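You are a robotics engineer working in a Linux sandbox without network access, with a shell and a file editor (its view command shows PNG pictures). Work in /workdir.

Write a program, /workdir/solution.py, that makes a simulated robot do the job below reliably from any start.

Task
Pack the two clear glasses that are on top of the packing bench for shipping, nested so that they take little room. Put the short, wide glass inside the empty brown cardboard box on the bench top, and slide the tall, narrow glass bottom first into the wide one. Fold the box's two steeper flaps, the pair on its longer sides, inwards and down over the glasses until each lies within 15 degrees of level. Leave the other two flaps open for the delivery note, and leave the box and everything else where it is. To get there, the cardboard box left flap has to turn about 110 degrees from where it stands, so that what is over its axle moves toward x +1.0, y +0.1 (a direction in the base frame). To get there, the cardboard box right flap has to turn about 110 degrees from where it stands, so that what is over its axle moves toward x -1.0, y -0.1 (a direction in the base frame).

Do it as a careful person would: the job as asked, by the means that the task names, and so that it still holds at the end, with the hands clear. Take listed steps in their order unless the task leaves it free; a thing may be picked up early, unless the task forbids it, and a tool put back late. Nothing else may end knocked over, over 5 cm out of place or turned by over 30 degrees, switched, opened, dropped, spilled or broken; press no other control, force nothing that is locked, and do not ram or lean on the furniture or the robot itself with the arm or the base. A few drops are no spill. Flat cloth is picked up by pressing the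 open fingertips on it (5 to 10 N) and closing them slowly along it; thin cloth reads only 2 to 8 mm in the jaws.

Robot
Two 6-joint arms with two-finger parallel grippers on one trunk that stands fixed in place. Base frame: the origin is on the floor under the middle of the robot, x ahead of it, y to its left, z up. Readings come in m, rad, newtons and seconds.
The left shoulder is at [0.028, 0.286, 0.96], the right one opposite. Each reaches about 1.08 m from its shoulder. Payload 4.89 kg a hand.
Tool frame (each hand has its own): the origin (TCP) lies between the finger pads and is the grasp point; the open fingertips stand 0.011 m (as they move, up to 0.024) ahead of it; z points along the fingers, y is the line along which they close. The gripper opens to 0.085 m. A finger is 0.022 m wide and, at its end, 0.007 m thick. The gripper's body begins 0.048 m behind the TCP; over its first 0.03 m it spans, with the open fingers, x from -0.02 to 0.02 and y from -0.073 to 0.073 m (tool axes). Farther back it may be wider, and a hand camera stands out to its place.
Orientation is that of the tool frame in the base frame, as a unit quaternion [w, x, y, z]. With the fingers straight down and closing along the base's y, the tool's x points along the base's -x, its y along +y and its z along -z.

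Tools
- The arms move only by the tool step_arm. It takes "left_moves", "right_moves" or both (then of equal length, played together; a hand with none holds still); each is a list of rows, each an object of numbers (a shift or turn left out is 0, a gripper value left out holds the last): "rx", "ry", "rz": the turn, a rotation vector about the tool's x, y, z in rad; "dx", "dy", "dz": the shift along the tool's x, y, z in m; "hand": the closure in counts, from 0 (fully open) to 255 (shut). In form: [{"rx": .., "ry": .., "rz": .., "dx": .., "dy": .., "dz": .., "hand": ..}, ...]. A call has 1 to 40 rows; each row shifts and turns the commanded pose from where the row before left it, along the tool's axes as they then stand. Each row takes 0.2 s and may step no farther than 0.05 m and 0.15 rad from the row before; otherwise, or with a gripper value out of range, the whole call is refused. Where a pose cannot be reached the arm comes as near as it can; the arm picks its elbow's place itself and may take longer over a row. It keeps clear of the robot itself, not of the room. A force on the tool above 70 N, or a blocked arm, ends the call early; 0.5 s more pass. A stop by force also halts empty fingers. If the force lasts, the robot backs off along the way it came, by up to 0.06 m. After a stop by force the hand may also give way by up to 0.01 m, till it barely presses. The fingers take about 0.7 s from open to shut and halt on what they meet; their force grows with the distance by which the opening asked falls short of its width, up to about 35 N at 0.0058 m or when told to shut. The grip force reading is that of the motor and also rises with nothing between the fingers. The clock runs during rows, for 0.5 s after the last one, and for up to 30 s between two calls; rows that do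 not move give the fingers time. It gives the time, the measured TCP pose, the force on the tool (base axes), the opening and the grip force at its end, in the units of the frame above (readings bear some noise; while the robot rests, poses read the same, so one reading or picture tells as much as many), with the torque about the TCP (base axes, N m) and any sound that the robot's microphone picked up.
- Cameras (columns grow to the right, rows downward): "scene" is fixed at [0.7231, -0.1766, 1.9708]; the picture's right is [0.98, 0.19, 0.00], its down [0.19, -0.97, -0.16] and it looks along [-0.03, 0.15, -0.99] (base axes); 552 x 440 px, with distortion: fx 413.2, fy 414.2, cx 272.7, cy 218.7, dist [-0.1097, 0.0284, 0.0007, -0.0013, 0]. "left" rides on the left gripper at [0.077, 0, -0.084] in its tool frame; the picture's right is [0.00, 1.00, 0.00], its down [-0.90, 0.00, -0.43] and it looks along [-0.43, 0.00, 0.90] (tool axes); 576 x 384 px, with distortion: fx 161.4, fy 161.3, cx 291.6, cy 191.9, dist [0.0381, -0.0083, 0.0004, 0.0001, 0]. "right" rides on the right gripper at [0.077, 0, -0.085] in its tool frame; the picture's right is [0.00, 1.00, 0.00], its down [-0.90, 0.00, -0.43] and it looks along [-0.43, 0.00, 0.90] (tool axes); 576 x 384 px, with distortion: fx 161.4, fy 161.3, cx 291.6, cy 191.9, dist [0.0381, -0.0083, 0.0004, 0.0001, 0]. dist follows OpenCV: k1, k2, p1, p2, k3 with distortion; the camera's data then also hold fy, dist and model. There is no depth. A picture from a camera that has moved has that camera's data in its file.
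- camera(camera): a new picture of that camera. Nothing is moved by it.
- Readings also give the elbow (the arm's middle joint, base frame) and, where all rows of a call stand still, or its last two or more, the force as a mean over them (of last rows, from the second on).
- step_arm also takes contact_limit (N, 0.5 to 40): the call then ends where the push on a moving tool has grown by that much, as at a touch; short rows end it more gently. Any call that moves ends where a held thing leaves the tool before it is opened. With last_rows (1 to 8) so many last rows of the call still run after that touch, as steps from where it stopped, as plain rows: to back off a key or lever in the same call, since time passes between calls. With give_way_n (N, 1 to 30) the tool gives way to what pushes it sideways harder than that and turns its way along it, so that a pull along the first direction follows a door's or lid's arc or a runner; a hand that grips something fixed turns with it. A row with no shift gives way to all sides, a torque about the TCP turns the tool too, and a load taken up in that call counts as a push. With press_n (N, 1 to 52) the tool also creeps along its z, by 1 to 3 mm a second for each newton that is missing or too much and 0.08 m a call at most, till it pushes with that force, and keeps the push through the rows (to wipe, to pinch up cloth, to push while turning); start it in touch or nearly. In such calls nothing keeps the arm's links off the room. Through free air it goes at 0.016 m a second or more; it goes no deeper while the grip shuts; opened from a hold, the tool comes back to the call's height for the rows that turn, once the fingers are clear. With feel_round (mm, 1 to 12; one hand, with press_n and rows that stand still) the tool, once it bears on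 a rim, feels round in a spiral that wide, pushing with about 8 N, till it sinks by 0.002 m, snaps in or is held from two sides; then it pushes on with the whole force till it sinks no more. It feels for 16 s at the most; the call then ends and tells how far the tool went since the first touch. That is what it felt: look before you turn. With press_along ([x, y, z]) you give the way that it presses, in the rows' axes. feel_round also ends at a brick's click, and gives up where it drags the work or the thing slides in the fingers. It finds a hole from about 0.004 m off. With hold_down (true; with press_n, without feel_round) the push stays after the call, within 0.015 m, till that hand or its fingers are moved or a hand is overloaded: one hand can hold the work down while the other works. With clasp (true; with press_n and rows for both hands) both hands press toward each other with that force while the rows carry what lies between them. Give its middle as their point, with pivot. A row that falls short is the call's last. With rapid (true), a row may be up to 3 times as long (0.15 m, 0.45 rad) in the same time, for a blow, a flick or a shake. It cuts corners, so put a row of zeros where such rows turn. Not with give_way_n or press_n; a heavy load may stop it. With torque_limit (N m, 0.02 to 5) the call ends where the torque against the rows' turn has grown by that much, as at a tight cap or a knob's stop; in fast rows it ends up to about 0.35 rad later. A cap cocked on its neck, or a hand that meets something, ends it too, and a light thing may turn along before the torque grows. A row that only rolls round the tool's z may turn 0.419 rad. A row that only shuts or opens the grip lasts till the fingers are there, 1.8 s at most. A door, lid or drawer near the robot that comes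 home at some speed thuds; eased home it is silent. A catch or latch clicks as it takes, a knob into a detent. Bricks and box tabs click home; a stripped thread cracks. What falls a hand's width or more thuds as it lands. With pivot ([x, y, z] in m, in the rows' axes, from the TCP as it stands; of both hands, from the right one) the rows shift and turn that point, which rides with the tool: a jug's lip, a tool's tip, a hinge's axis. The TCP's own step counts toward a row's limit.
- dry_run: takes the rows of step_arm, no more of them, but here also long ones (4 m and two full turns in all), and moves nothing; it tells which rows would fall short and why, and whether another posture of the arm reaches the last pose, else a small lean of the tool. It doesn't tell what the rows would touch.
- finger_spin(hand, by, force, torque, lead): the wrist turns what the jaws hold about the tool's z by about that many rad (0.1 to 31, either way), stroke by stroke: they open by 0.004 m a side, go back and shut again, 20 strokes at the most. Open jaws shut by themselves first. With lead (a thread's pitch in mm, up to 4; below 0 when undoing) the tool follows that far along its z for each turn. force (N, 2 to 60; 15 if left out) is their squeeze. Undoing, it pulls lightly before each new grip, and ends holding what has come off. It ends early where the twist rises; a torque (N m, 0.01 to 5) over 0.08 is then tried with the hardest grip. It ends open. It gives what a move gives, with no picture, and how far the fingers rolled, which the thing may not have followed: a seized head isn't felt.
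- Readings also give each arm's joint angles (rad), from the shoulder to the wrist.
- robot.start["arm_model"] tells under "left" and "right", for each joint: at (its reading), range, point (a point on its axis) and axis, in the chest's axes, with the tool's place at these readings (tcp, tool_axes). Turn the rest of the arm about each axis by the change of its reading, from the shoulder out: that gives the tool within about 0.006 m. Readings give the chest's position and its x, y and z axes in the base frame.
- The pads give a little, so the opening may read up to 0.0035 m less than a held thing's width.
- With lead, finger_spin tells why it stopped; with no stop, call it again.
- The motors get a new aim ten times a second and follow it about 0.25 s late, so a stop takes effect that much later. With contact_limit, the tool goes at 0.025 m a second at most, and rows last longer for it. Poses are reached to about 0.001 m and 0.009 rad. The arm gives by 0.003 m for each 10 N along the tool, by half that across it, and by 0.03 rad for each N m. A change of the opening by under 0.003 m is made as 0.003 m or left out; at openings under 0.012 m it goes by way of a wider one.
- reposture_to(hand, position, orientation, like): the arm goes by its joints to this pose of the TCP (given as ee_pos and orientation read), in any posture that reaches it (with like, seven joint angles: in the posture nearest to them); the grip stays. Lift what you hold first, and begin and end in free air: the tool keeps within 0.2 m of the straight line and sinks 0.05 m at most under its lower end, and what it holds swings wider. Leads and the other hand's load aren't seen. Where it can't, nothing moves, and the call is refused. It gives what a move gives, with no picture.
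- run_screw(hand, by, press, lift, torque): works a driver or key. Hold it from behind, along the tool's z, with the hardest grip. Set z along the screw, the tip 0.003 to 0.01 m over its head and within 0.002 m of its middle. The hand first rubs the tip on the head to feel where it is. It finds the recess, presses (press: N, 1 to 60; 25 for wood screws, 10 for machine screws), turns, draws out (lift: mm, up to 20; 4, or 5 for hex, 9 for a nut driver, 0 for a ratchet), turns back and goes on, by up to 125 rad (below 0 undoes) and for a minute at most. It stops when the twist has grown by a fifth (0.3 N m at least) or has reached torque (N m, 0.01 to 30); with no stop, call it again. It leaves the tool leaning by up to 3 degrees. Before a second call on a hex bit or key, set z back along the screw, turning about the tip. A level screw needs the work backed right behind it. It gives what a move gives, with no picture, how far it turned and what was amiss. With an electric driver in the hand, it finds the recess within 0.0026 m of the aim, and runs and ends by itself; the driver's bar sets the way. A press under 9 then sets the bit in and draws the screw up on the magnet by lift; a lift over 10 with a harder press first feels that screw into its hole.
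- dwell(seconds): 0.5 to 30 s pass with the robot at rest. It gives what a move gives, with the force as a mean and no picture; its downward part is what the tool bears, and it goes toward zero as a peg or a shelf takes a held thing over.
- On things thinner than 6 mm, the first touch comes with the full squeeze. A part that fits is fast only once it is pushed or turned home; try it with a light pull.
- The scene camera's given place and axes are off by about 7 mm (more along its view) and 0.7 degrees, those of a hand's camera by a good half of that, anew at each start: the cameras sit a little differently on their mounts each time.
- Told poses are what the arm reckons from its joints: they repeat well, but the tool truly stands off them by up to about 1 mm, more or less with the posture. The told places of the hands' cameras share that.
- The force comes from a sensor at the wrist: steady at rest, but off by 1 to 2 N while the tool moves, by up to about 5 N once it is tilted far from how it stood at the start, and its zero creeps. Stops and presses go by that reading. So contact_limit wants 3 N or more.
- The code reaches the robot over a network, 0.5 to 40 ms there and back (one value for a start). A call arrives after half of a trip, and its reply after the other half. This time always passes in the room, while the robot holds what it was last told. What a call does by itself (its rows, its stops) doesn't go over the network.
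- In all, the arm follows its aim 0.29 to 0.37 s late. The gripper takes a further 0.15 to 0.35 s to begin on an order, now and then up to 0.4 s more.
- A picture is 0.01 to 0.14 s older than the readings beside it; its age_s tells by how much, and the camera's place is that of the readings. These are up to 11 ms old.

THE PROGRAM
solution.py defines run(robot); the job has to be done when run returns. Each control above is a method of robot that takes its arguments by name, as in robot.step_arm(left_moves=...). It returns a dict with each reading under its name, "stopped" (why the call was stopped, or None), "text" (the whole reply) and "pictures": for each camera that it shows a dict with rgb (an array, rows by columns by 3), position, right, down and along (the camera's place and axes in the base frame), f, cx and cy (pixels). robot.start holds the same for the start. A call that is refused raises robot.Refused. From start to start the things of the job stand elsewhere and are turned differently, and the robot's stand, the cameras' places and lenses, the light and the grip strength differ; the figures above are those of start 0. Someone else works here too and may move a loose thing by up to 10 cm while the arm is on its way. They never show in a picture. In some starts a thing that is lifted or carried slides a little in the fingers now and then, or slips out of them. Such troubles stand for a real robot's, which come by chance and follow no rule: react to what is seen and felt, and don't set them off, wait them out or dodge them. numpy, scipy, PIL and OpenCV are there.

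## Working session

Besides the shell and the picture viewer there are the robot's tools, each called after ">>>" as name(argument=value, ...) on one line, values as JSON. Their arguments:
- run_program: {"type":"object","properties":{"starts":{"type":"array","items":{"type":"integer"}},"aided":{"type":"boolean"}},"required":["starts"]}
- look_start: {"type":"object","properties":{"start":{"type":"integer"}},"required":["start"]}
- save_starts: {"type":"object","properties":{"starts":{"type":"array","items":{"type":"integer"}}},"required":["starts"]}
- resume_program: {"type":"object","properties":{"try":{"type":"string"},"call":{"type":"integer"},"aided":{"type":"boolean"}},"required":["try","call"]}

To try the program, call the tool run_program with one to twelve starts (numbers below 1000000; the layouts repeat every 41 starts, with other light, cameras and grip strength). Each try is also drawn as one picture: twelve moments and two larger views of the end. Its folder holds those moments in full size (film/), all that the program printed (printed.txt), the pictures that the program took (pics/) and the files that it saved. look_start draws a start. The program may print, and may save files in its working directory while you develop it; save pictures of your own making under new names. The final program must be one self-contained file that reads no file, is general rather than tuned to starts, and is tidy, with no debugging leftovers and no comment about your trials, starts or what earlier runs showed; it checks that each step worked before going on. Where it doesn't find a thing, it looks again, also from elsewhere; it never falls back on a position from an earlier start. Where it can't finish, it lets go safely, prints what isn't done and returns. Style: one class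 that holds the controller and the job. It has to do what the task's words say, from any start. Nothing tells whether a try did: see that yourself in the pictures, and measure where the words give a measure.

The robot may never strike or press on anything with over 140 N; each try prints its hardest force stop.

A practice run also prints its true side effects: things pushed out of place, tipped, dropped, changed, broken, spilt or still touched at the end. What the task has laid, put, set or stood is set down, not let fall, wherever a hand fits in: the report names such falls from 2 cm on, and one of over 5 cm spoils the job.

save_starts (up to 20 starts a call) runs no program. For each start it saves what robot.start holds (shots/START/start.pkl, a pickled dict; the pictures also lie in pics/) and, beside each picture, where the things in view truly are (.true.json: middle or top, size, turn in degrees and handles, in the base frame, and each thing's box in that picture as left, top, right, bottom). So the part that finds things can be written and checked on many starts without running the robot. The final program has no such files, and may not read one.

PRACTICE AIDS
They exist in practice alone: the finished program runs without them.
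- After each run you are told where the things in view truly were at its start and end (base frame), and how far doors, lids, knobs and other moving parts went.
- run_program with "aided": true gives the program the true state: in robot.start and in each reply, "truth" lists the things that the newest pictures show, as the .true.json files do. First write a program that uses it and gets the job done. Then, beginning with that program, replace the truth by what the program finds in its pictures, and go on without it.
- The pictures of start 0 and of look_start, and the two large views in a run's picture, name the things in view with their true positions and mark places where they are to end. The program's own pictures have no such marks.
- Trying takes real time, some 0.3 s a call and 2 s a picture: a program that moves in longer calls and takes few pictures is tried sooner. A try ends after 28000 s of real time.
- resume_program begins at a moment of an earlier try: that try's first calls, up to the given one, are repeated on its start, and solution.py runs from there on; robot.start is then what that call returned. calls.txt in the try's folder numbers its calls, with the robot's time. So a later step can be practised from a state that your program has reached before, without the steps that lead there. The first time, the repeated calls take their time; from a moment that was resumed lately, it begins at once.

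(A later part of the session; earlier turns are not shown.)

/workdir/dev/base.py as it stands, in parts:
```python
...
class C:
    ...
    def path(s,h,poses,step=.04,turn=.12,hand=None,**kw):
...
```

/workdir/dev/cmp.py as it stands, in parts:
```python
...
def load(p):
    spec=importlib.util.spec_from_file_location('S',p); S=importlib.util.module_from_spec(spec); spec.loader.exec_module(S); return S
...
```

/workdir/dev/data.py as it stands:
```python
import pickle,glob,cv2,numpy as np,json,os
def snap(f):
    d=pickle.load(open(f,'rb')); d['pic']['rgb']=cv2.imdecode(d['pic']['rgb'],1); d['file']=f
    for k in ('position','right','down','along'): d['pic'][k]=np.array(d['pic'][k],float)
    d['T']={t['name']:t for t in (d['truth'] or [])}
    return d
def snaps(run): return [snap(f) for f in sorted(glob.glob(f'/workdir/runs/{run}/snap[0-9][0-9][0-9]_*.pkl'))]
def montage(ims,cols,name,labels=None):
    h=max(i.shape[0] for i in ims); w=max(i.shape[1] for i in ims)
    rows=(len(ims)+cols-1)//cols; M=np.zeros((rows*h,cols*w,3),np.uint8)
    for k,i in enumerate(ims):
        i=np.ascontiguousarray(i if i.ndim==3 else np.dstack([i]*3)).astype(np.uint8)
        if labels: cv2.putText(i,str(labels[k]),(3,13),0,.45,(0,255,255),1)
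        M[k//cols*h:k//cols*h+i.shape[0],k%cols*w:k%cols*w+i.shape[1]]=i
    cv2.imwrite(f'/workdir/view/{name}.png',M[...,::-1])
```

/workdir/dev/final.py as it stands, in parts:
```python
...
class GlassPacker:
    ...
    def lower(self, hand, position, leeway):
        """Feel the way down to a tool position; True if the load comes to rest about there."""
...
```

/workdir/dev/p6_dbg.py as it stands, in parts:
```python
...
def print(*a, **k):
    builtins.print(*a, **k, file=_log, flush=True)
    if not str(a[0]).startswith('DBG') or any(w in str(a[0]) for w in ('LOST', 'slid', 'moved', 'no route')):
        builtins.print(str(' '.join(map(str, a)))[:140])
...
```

>>> run_program(starts=[234,235,236,237,238,239,240,241,242,243,244,245])

```text
start 234: the program ran to its end; ended at 147 s after 70 calls; force stops 0; side effects: none; picture: runs/026_start234/film.png
truly, at the start (base frame, m): tea glass middle [0.939, -0.184, 0.866], turned 110.0 degrees; cardboard box middle [0.748, 0.113, 0.906], turned -72.0 degrees; drinking glass middle [0.969, -0.075, 0.879], turned -18.0 degrees; cardboard box left flap middle [0.708, 0.234, 1.048], turned to 25.0 degrees (shut -90.0, open 60.0); cardboard box right flap middle [0.788, -0.008, 1.048], turned to 25.0 degrees (shut -90.0, open 60.0); cardboard box front flap middle [0.582, 0.059, 1.027], turned to 60.0 degrees (shut -90.0, open 60.0)
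truly, at the end (base frame, m): cardboard box middle [0.748, 0.113, 0.906], turned -72.0 degrees; cardboard box left flap middle [0.735, 0.152, 0.993], turned to -89.4 degrees (shut -90.0, open 60.0); cardboard box right flap middle [0.761, 0.074, 0.996], turned to -87.0 degrees (shut -90.0, open 60.0)
truly, parts that move: cardboard box left flap turns from -90 (shut) to 60 (open) degrees: 25 at the start, -89.4 to 25 on the way, -89.4 at the end; cardboard box right flap turns from -90 (shut) to 60 (open) degrees: 25 at the start, -87 to 25.1 on the way, -87 at the end; cardboard box front flap turns from -90 (shut) to 60 (open) degrees: 60 at the start, 60 to 60 on the way, 60 at the end; cardboard box back flap turns from -90 (shut) to 60 (open) degrees: 60 at the start, 60 to 60 on the way, 60 at the end; hire remotes drawer slides from 0 (shut) to 312 (open) mm: 0 at the start, 0 to 0 on the way, 0 at the end; brackets drawer slides from 0 (shut) to 312 (open) mm: 0 at the start, 0 to 0 on the way, 0 at the end
Done: the glasses are nested in the box and both steep flaps lie level.

start 235: the program ran to its end; ended at 202 s after 110 calls; force stops 0; side effects: none; picture: runs/026_start235/film.png
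truly, at the start (base frame, m): tea glass middle [1.019, -0.321, 0.866], turned -52.0 degrees; cardboard box middle [0.89, 0.058, 0.906], turned -72.0 degrees; drinking glass middle [0.824, -0.175, 0.879], turned 120.0 degrees; cardboard box left flap middle [0.85, 0.179, 1.048], turned to 25.0 degrees (shut -90.0, open 60.0); cardboard box right flap middle [0.93, -0.063, 1.048], turned to 25.0 degrees (shut -90.0, open 60.0); cardboard box front flap middle [0.724, 0.004, 1.027], turned to 60.0 degrees (shut -90.0, open 60.0)
truly, at the end (base frame, m): cardboard box middle [0.887, 0.057, 0.906], turned -72.0 degrees; cardboard box left flap middle [0.875, 0.096, 0.993], turned to -89.4 degrees (shut -90.0, open 60.0); cardboard box right flap middle [0.9, 0.018, 0.996], turned to -87.0 degrees (shut -90.0, open 60.0)
truly, parts that move: cardboard box left flap turns from -90 (shut) to 60 (open) degrees: 25 at the start, -89.4 to 25.1 on the way, -89.4 at the end; cardboard box right flap turns from -90 (shut) to 60 (open) degrees: 25 at the start, -87 to 25.1 on the way, -87 at the end; cardboard box front flap turns from -90 (shut) to 60 (open) degrees: 60 at the start, 60 to 60 on the way, 60 at the end; cardboard box back flap turns from -90 (shut) to 60 (open) degrees: 60 at the start, 60 to 60 on the way, 60 at the end; hire remotes drawer slides from 0 (shut) to 312 (open) mm: 0 at the start, 0 to 0 on the way, 0 at the end; brackets drawer slides from 0 (shut) to 312 (open) mm: 0 at the start, 0 to 0 on the way, 0 at the end; bag sealer arm turns from 36 (shut) to 0 (open) degrees: 36 at the start, 36 to 36 on the way, 36 at the end
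Done: the glasses are nested in the box and both steep flaps lie level.

start 236: the program ran to its end; ended at 300 s after 154 calls; force stops 0; side effects: none; picture: runs/026_start236/film.png
truly, at the start (base frame, m): tea glass middle [0.888, -0.024, 0.866], turned 1.0 degrees; cardboard box middle [0.747, 0.195, 0.906], turned -113.0 degrees; drinking glass middle [0.648, -0.238, 0.879], turned -76.0 degrees; cardboard box left flap middle [0.797, 0.313, 1.048], turned to 25.0 degrees (shut -90.0, open 60.0); cardboard box right flap middle [0.697, 0.077, 1.048], turned to 25.0 degrees (shut -90.0, open 60.0); cardboard box front flap middle [0.587, 0.263, 1.027], turned to 60.0 degrees (shut -90.0, open 60.0)
truly, at the end (base frame, m): cardboard box middle [0.747, 0.195, 0.906], turned -113.0 degrees; cardboard box left flap middle [0.763, 0.233, 0.995], turned to -87.9 degrees (shut -90.0, open 60.0); cardboard box right flap middle [0.731, 0.157, 0.993], turned to -90.0 degrees (shut -90.0, open 60.0); cardboard box front flap middle [0.587, 0.263, 1.027], turned to 60.0 degrees (shut -90.0, open 60.0)
truly, parts that move: cardboard box left flap turns from -90 (shut) to 60 (open) degrees: 25 at the start, -87.9 to 25.1 on the way, -87.9 at the end; cardboard box right flap turns from -90 (shut) to 60 (open) degrees: 25 at the start, -90 to 25 on the way, -90 at the end; cardboard box front flap turns from -90 (shut) to 60 (open) degrees: 60 at the start, 60 to 60 on the way, 60 at the end; cardboard box back flap turns from -90 (shut) to 60 (open) degrees: 60 at the start, 60 to 60 on the way, 60 at the end; brackets drawer slides from 0 (shut) to 312 (open) mm: 0 at the start, 0 to 0 on the way, 0 at the end; hire remotes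 drawer slides from 0 (shut) to 312 (open) mm: 0 at the start, 0 to 0 on the way, 0 at the end; bag sealer arm turns from 36 (shut) to 0 (open) degrees: 36 at the start, 36 to 36 on the way, 36 at the end
Done: the glasses are nested in the box and both steep flaps lie level.

start 237: the program ran to its end; ended at 243 s after 119 calls; force stops 0; side effects: none; picture: runs/026_start237/film.png
truly, at the start (base frame, m): tea glass middle [0.97, -0.15, 0.866], turned -118.0 degrees; cardboard box middle [0.966, 0.062, 0.906], turned -110.0 degrees; drinking glass middle [0.816, -0.374, 0.879], turned 23.0 degrees; cardboard box left flap middle [1.009, 0.182, 1.048], turned to 25.0 degrees (shut -90.0, open 60.0); cardboard box right flap middle [0.923, -0.058, 1.048], turned to 25.0 degrees (shut -90.0, open 60.0); cardboard box front flap middle [0.802, 0.121, 1.027], turned to 60.0 degrees (shut -90.0, open 60.0)
truly, at the end (base frame, m): cardboard box middle [0.966, 0.062, 0.906], turned -110.0 degrees; cardboard box left flap middle [0.98, 0.101, 0.995], turned to -87.9 degrees (shut -90.0, open 60.0); cardboard box right flap middle [0.952, 0.023, 0.993], turned to -90.0 degrees (shut -90.0, open 60.0)
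truly, parts that move: cardboard box left flap turns from -90 (shut) to 60 (open) degrees: 25 at the start, -87.9 to 25.1 on the way, -87.9 at the end; cardboard box right flap turns from -90 (shut) to 60 (open) degrees: 25 at the start, -90 to 25 on the way, -90 at the end; cardboard box front flap turns from -90 (shut) to 60 (open) degrees: 60 at the start, 60 to 60 on the way, 60 at the end; cardboard box back flap turns from -90 (shut) to 60 (open) degrees: 60 at the start, 60 to 60 on the way, 60 at the end; brackets drawer slides from 0 (shut) to 312 (open) mm: 0 at the start, 0 to 0 on the way, 0 at the end; hire remotes drawer slides from 0 (shut) to 312 (open) mm: 0 at the start, 0 to 0 on the way, 0 at the end; bag sealer arm turns from 36 (shut) to 0 (open) degrees: 36 at the start, 36 to 36 on the way, 36 at the end
Done: the glasses are nested in the box and both steep flaps lie level.

start 238: the program ran to its end; ended at 264 s after 141 calls; force stops 0; side effects: none; picture: runs/026_start238/film.png
truly, at the start (base frame, m): tea glass middle [1.013, -0.123, 0.866], turned 28.0 degrees; cardboard box middle [0.881, 0.098, 0.906], turned -165.0 degrees; drinking glass middle [0.99, -0.304, 0.879], turned -10.0 degrees; cardboard box left flap middle [1.004, 0.131, 1.048], turned to 25.0 degrees (shut -90.0, open 60.0); cardboard box right flap middle [0.758, 0.065, 1.048], turned to 25.0 degrees (shut -90.0, open 60.0)
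truly, at the end (base frame, m): cardboard box middle [0.881, 0.098, 0.906], turned -165.0 degrees; cardboard box left flap middle [0.921, 0.109, 0.995], turned to -87.5 degrees (shut -90.0, open 60.0); cardboard box right flap middle [0.841, 0.087, 0.993], turned to -89.7 degrees (shut -90.0, open 60.0)
truly, parts that move: cardboard box left flap turns from -90 (shut) to 60 (open) degrees: 25 at the start, -87.5 to 25.1 on the way, -87.5 at the end; cardboard box right flap turns from -90 (shut) to 60 (open) degrees: 25 at the start, -89.7 to 25.1 on the way, -89.7 at the end; cardboard box back flap turns from -90 (shut) to 60 (open) degrees: 60 at the start, 60 to 60 on the way, 60 at the end; cardboard box front flap turns from -90 (shut) to 60 (open) degrees: 60 at the start, 60 to 60 on the way, 60 at the end; brackets drawer slides from 0 (shut) to 312 (open) mm: 0 at the start, 0 to 0 on the way, 0 at the end; hire remotes drawer slides from 0 (shut) to 312 (open) mm: 0 at the start, 0 to 0 on the way, 0 at the end; bag sealer arm turns from 36 (shut) to 0 (open) degrees: 36 at the start, 36 to 36 on the way, 36 at the end
Done: the glasses are nested in the box and both steep flaps lie level.

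start 239: the program ran to its end; ended at 230 s after 122 calls; force stops 0; side effects: none; picture: runs/026_start239/film.png
truly, at the start (base frame, m): tea glass middle [0.914, -0.302, 0.866], turned 85.0 degrees; cardboard box middle [0.864, 0.111, 0.906], turned -135.0 degrees; drinking glass middle [0.774, -0.423, 0.879], turned 29.0 degrees; cardboard box left flap middle [0.955, 0.201, 1.048], turned to 25.0 degrees (shut -90.0, open 60.0); cardboard box right flap middle [0.773, 0.021, 1.048], turned to 25.0 degrees (shut -90.0, open 60.0); cardboard box front flap middle [0.741, 0.235, 1.027], turned to 60.0 degrees (shut -90.0, open 60.0)
truly, at the end (base frame, m): cardboard box middle [0.864, 0.111, 0.906], turned -135.0 degrees; cardboard box left flap middle [0.893, 0.14, 0.996], turned to -86.5 degrees (shut -90.0, open 60.0); cardboard box right flap middle [0.835, 0.082, 0.994], turned to -89.0 degrees (shut -90.0, open 60.0)
truly, parts that move: cardboard box left flap turns from -90 (shut) to 60 (open) degrees: 25 at the start, -86.5 to 25.1 on the way, -86.5 at the end; cardboard box right flap turns from -90 (shut) to 60 (open) degrees: 25 at the start, -89 to 25.1 on the way, -89 at the end; cardboard box front flap turns from -90 (shut) to 60 (open) degrees: 60 at the start, 60 to 60 on the way, 60 at the end; cardboard box back flap turns from -90 (shut) to 60 (open) degrees: 60 at the start, 60 to 60 on the way, 60 at the end; hire remotes drawer slides from 0 (shut) to 312 (open) mm: 0 at the start, 0 to 0 on the way, 0 at the end; brackets drawer slides from 0 (shut) to 312 (open) mm: 0 at the start, 0 to 0 on the way, 0 at the end; bag sealer arm turns from 36 (shut) to 0 (open) degrees: 36 at the start, 36 to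 36 on the way, 36 at the end
Done: the glasses are nested in the box and both steep flaps lie level.

start 240: the program ran to its end; ended at 243 s after 128 calls; force stops 0; side effects: none; picture: runs/026_start240/film.png
truly, at the start (base frame, m): tea glass middle [0.923, -0.271, 0.866], turned -132.0 degrees; cardboard box middle [0.779, 0.228, 0.906], turned 84.0 degrees; drinking glass middle [0.914, -0.153, 0.879], turned -87.0 degrees; cardboard box left flap middle [0.765, 0.101, 1.048], turned to 25.0 degrees (shut -90.0, open 60.0); cardboard box right flap middle [0.793, 0.355, 1.048], turned to 25.0 degrees (shut -90.0, open 60.0); cardboard box back flap middle [0.606, 0.248, 1.027], turned to 60.0 degrees (shut -90.0, open 60.0)
truly, at the end (base frame, m): cardboard box middle [0.779, 0.228, 0.906], turned 83.0 degrees; cardboard box left flap middle [0.774, 0.187, 0.993], turned to -89.9 degrees (shut -90.0, open 60.0); cardboard box right flap middle [0.784, 0.269, 0.995], turned to -87.8 degrees (shut -90.0, open 60.0)
truly, parts that move: cardboard box left flap turns from -90 (shut) to 60 (open) degrees: 25 at the start, -89.9 to 25 on the way, -89.9 at the end; cardboard box right flap turns from -90 (shut) to 60 (open) degrees: 25 at the start, -87.8 to 25.1 on the way, -87.8 at the end; cardboard box back flap turns from -90 (shut) to 60 (open) degrees: 60 at the start, 60 to 60 on the way, 60 at the end; cardboard box front flap turns from -90 (shut) to 60 (open) degrees: 60 at the start, 60 to 60 on the way, 60 at the end; hire remotes drawer slides from 0 (shut) to 312 (open) mm: 0 at the start, 0 to 0 on the way, 0 at the end; brackets drawer slides from 0 (shut) to 312 (open) mm: 0 at the start, 0 to 0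 on the way, 0 at the end; bag sealer arm turns from 36 (shut) to 0 (open) degrees: 36 at the start, 36 to 36 on the way, 36 at the end
Done: the glasses are nested in the box and both steep flaps lie level.

start 241: the program ran to its end; ended at 165 s after 90 calls; force stops 0; side effects: none; picture: runs/026_start241/film.png
truly, at the start (base frame, m): tea glass middle [0.882, -0.189, 0.866], turned -59.0 degrees; cardboard box middle [0.815, 0.01, 0.906], turned -103.0 degrees; drinking glass middle [0.674, -0.181, 0.879], turned 129.0 degrees; cardboard box left flap middle [0.844, 0.135, 1.048], turned to 25.0 degrees (shut -90.0, open 60.0); cardboard box right flap middle [0.786, -0.115, 1.048], turned to 25.0 degrees (shut -90.0, open 60.0); cardboard box front flap middle [0.645, 0.049, 1.027], turned to 60.0 degrees (shut -90.0, open 60.0)
truly, at the end (base frame, m): cardboard box middle [0.816, 0.011, 0.906], turned -103.0 degrees; cardboard box left flap middle [0.825, 0.051, 0.995], turned to -87.8 degrees (shut -90.0, open 60.0); cardboard box right flap middle [0.807, -0.029, 0.993], turned to -89.9 degrees (shut -90.0, open 60.0)
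truly, parts that move: cardboard box left flap turns from -90 (shut) to 60 (open) degrees: 25 at the start, -87.8 to 25.1 on the way, -87.8 at the end; cardboard box right flap turns from -90 (shut) to 60 (open) degrees: 25 at the start, -89.9 to 25 on the way, -89.9 at the end; cardboard box front flap turns from -90 (shut) to 60 (open) degrees: 60 at the start, 60 to 60 on the way, 60 at the end; cardboard box back flap turns from -90 (shut) to 60 (open) degrees: 60 at the start, 60 to 60 on the way, 60 at the end; hire remotes drawer slides from 0 (shut) to 312 (open) mm: 0 at the start, 0 to 0 on the way, 0 at the end; brackets drawer slides from 0 (shut) to 312 (open) mm: 0 at the start, 0 to 0 on the way, 0 at the end; bag sealer arm turns from 36 (shut) to 0 (open) degrees: 36 at the start, 36 to 36 on the way, 36 at the end
Done: the glasses are nested in the box and both steep flaps lie level.

start 242: the program ran to its end; ended at 173 s after 93 calls; force stops 0; side effects: none; picture: runs/026_start242/film.png
truly, at the start (base frame, m): tea glass middle [0.913, -0.252, 0.866], turned 115.0 degrees; cardboard box middle [0.908, 0.002, 0.906], turned 96.0 degrees; drinking glass middle [0.655, 0.042, 0.879], turned 17.0 degrees; cardboard box left flap middle [0.921, -0.125, 1.048], turned to 25.0 degrees (shut -90.0, open 60.0); cardboard box right flap middle [0.895, 0.129, 1.048], turned to 25.0 degrees (shut -90.0, open 60.0); cardboard box back flap middle [0.735, -0.016, 1.027], turned to 60.0 degrees (shut -90.0, open 60.0)
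truly, at the end (base frame, m): cardboard box middle [0.903, 0.005, 0.906], turned 97.0 degrees; drinking glass middle [0.861, -0.019, 0.897], turned -95.0 degrees; cardboard box left flap middle [0.908, -0.036, 0.995], turned to -87.9 degrees (shut -90.0, open 60.0); cardboard box right flap middle [0.898, 0.046, 0.993], turned to -90.0 degrees (shut -90.0, open 60.0)
truly, parts that move: cardboard box left flap turns from -90 (shut) to 60 (open) degrees: 25 at the start, -87.9 to 25 on the way, -87.9 at the end; cardboard box right flap turns from -90 (shut) to 60 (open) degrees: 25 at the start, -90 to 25.1 on the way, -90 at the end; cardboard box back flap turns from -90 (shut) to 60 (open) degrees: 60 at the start, 60 to 60 on the way, 60 at the end; cardboard box front flap turns from -90 (shut) to 60 (open) degrees: 60 at the start, 60 to 60 on the way, 60 at the end; hire remotes drawer slides from 0 (shut) to 312 (open) mm: 0 at the start, 0 to 0 on the way, 0 at the end; brackets drawer slides from 0 (shut) to 312 (open) mm: 0 at the start, 0 to 0 on the way, 0 at the end
Done: the glasses are nested in the box and both steep flaps lie level.

start 243: the program ran to its end; ended at 218 s after 115 calls; force stops 0; side effects: none; picture: runs/026_start243/film.png
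truly, at the start (base frame, m): tea glass middle [0.974, -0.351, 0.866], turned -155.0 degrees; cardboard box middle [0.896, 0.024, 0.906], turned -102.0 degrees; drinking glass middle [0.827, -0.161, 0.879], turned 128.0 degrees; cardboard box left flap middle [0.923, 0.149, 1.048], turned to 25.0 degrees (shut -90.0, open 60.0); cardboard box right flap middle [0.869, -0.101, 1.048], turned to 25.0 degrees (shut -90.0, open 60.0); cardboard box front flap middle [0.725, 0.061, 1.027], turned to 60.0 degrees (shut -90.0, open 60.0)
truly, at the end (base frame, m): cardboard box middle [0.896, 0.024, 0.906], turned -102.0 degrees; cardboard box left flap middle [0.905, 0.064, 0.995], turned to -87.9 degrees (shut -90.0, open 60.0); cardboard box right flap middle [0.887, -0.016, 0.993], turned to -90.0 degrees (shut -90.0, open 60.0)
truly, parts that move: cardboard box left flap turns from -90 (shut) to 60 (open) degrees: 25 at the start, -87.9 to 25.1 on the way, -87.9 at the end; cardboard box right flap turns from -90 (shut) to 60 (open) degrees: 25 at the start, -90 to 25 on the way, -90 at the end; cardboard box front flap turns from -90 (shut) to 60 (open) degrees: 60 at the start, 60 to 60 on the way, 60 at the end; cardboard box back flap turns from -90 (shut) to 60 (open) degrees: 60 at the start, 60 to 60 on the way, 60 at the end; hire remotes drawer slides from 0 (shut) to 312 (open) mm: 0 at the start, 0 to 0 on the way, 0 at the end; brackets drawer slides from 0 (shut) to 312 (open) mm: 0 at the start, 0 to 0 on the way, 0 at the end; bag sealer arm turns from 36 (shut) to 0 (open) degrees: 36 at the start, 36 to 36 on the way, 36 at the end
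Done: the glasses are nested in the box and both steep flaps lie level.

start 244: the program ran to its end; ended at 136 s after 68 calls; force stops 0; side effects: none; picture: runs/026_start244/film.png
truly, at the start (base frame, m): tea glass middle [0.769, -0.342, 0.866], turned -177.0 degrees; cardboard box middle [0.762, -0.078, 0.906], turned -36.0 degrees; drinking glass middle [0.961, -0.393, 0.879], turned -37.0 degrees; cardboard box left flap middle [0.659, -0.002, 1.048], turned to 25.0 degrees (shut -90.0, open 60.0); cardboard box right flap middle [0.865, -0.154, 1.048], turned to 25.0 degrees (shut -90.0, open 60.0); cardboard box front flap middle [0.659, -0.218, 1.027], turned to 60.0 degrees (shut -90.0, open 60.0)
truly, at the end (base frame, m): cardboard box middle [0.762, -0.078, 0.906], turned -36.0 degrees; cardboard box left flap middle [0.729, -0.054, 0.993], turned to -90.0 degrees (shut -90.0, open 60.0); cardboard box right flap middle [0.795, -0.102, 0.995], turned to -87.9 degrees (shut -90.0, open 60.0)
truly, parts that move: cardboard box left flap turns from -90 (shut) to 60 (open) degrees: 25 at the start, -90 to 25 on the way, -90 at the end; cardboard box right flap turns from -90 (shut) to 60 (open) degrees: 25 at the start, -87.9 to 25.1 on the way, -87.9 at the end; cardboard box front flap turns from -90 (shut) to 60 (open) degrees: 60 at the start, 60 to 60 on the way, 60 at the end; cardboard box back flap turns from -90 (shut) to 60 (open) degrees: 60 at the start, 60 to 60 on the way, 60 at the end; hire remotes drawer slides from 0 (shut) to 312 (open) mm: 0 at the start, 0 to 0 on the way, 0 at the end; brackets drawer slides from 0 (shut) to 312 (open) mm: 0 at the start, 0 to 0 on the way, 0 at the end
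Done: the glasses are nested in the box and both steep flaps lie level.

start 245: the program ran to its end; ended at 151 s after 78 calls; force stops 0; side effects: none; picture: runs/026_start245/film.png
truly, at the start (base frame, m): tea glass middle [0.997, -0.281, 0.866], turned -6.0 degrees; cardboard box middle [0.782, 0.109, 0.906], turned 18.0 degrees; drinking glass middle [0.85, -0.229, 0.879], turned -49.0 degrees; cardboard box left flap middle [0.661, 0.069, 1.048], turned to 25.0 degrees (shut -90.0, open 60.0); cardboard box right flap middle [0.903, 0.149, 1.048], turned to 25.0 degrees (shut -90.0, open 60.0); cardboard box back flap middle [0.728, 0.275, 1.027], turned to 60.0 degrees (shut -90.0, open 60.0)
truly, at the end (base frame, m): cardboard box middle [0.782, 0.109, 0.906], turned 18.0 degrees; cardboard box left flap middle [0.743, 0.096, 0.994], turned to -88.6 degrees (shut -90.0, open 60.0); cardboard box right flap middle [0.821, 0.122, 0.997], turned to -85.8 degrees (shut -90.0, open 60.0)
truly, parts that move: cardboard box left flap turns from -90 (shut) to 60 (open) degrees: 25 at the start, -88.6 to 25 on the way, -88.6 at the end; cardboard box right flap turns from -90 (shut) to 60 (open) degrees: 25 at the start, -85.8 to 25.1 on the way, -85.8 at the end; cardboard box back flap turns from -90 (shut) to 60 (open) degrees: 60 at the start, 60 to 60 on the way, 60 at the end; cardboard box front flap turns from -90 (shut) to 60 (open) degrees: 60 at the start, 60 to 60 on the way, 60 at the end; hire remotes drawer slides from 0 (shut) to 312 (open) mm: 0 at the start, 0 to 0 on the way, 0 at the end; brackets drawer slides from 0 (shut) to 312 (open) mm: 0 at the start, 0 to 0 on the way, 0 at the end; bag sealer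 arm turns from 36 (shut) to 0 (open) degrees: 36 at the start, 36 to 36 on the way, 36 at the end
Done: the glasses are nested in the box and both steep flaps lie level.
```

```bash
cd /workdir/dev; cat > chk.py <<'E'
"""Final-build runs: montage of the last close look, and the sequence of hand pictures."""
import sys
from data import *
ims=[];labs=[]
for r in sorted(glob.glob('/workdir/runs/'+sys.argv[1]+'_*'),key=lambda r:int(r.split('start')[1])):
    fs=sorted(glob.glob(r+'/pics/*_left.json')+glob.glob(r+'/pics/*_right.json')); last=None; seq=''; prev=0
    for f in fs:
        n=int(os.path.basename(f)[:3])
        if not n: continue
        single=not os.path.exists(f'{r}/pics/{n+1:03d}_scene.png')
        if single: last=f
        c='L' if 'left.json' in f else 'R'
        seq+=('' if n-prev<1 else '')+(c if single else c.lower()); prev=n
    im=cv2.imread(last[:-4]+'png')[...,::-1]
    c=im[110:330,170:410].astype(float); c=np.clip(c*(112/max(c.mean(),1)),0,255).astype(np.uint8)
    ims.append(cv2.resize(c,None,fx=1.4,fy=1.4,interpolation=cv2.INTER_CUBIC)); labs.append(f"{r.split('start')[1]} {os.path.basename(last)[:3]}")
    print(r.split('start')[1],seq)
montage(ims,4,'m',labs)
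E
python3 chk.py 026
```

```text
234 RrRRrrRrRRrrRrrrr
235 RrRRrrRrRRrrrrrRrRRrlLLllLllrr
236 RrRRRRrRRrrRRrrRRrrRRrrRlLLllLlLLllLllll
237 RRRRRRrrRlLLllLrRRrrRlLLllLllll
238 RRRrRRrrRlLLLlLLlllllLrRRrrRlLLlllLllll
239 RRRrrRRrrRlLLllLrRRrrRlLLllLllll
240 RrrRRrrRllLLllLrRRrrRRrrRlLLllLllll
241 RRrRRrrRRrrRlLLllllllLllll
242 RrRRrrRrrRRrrRrRRrrRrrrr
243 RRrRRrrRlLLllLrRRrrRlLLllLllll
244 RrRRrrRrRRrrRrrrr
245 RrRRrrRRrrRrRRrrRrrll
```

View /workdir/view/m.png

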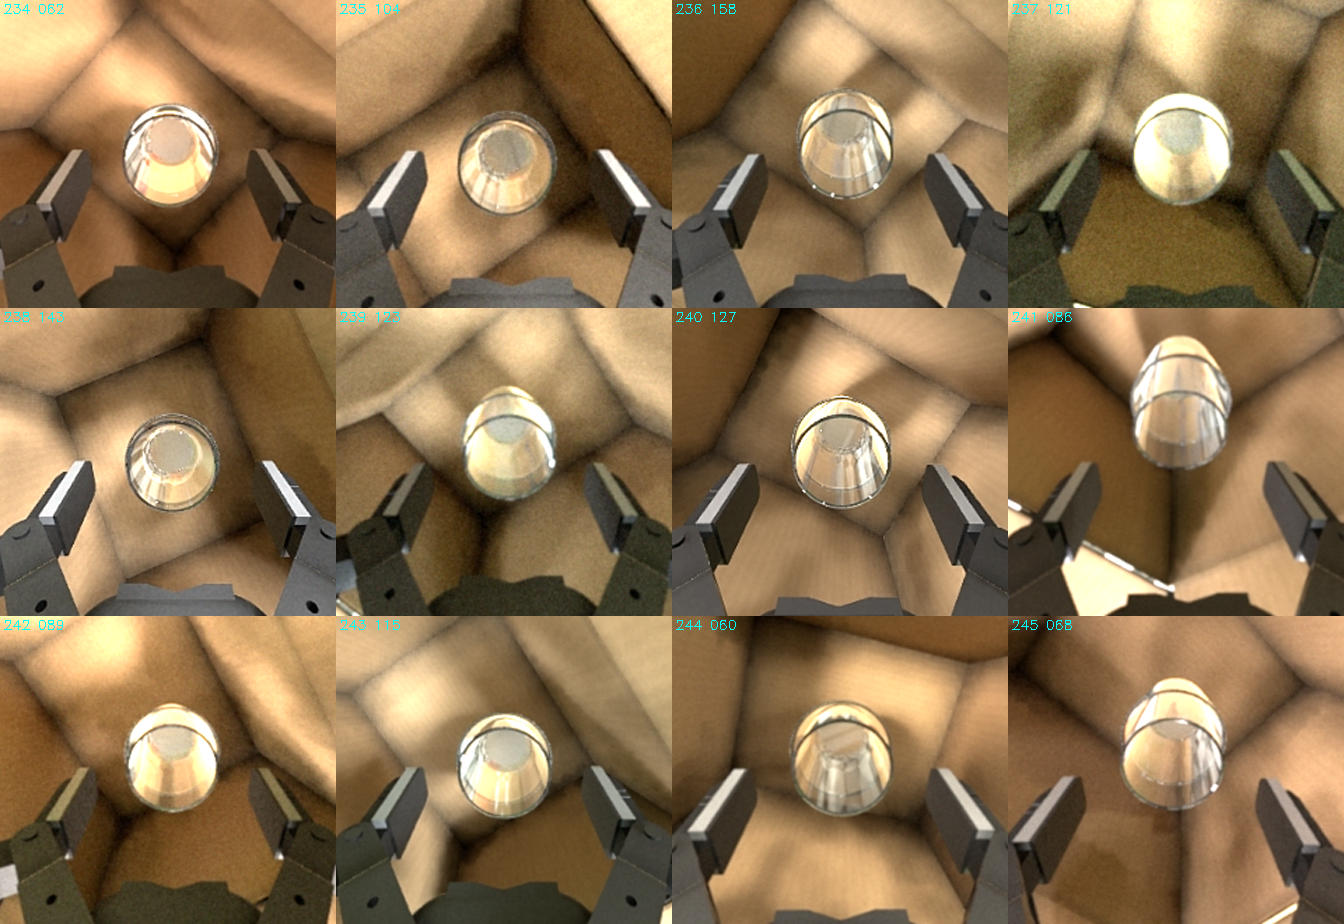

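```bash
cd /workdir/dev; cat > seq.py <<'E'
import sys
from data import *
r=sys.argv[1]; lo,hi=int(sys.argv[2]),int(sys.argv[3]); name=sys.argv[4]
fs=sorted(glob.glob(f'/workdir/runs/{r}/pics/*_left.png')+glob.glob(f'/workdir/runs/{r}/pics/*_right.png'))
fs=[f for f in fs if lo<=int(os.path.basename(f)[:3])<=hi]
ims=[cv2.resize(cv2.imread(f)[40:360,120:460,::-1],None,fx=.75,fy=.75,interpolation=cv2.INTER_AREA) for f in fs]
montage(ims,6,name,[os.path.basename(f)[:5]+' z%.2f'%json.load(open(f[:-3]+'json'))['position'][2] for f in fs])
E
python3 seq.py 026_start236 1 160 a; python3 seq.py 026_start238 1 150 b
python3 - <<'E'
from data import *
ims=[];L=[]
for r,ns in (('235',(104,)),('238',(143,))):
    fs=sorted(glob.glob(f'/workdir/runs/026_start{r}/pics/*_left.png')+glob.glob(f'/workdir/runs/026_start{r}/pics/*_right.png'))
    k=[i for i,f in enumerate(fs) if int(os.path.basename(f)[:3])==ns[0]][0]
    for f in fs[k-1:k+2]:
        c=cv2.imread(f)[110:300,200:390,::-1].astype(float); c=np.clip(c*110/c.mean(),0,255).astype(np.uint8)
        ims.append(cv2.resize(c,None,fx=2.4,fy=2.4,interpolation=cv2.INTER_CUBIC)); L.append(r+' '+os.path.basename(f))
montage(ims,3,'m',L)
E
```

```text
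(no output)
```

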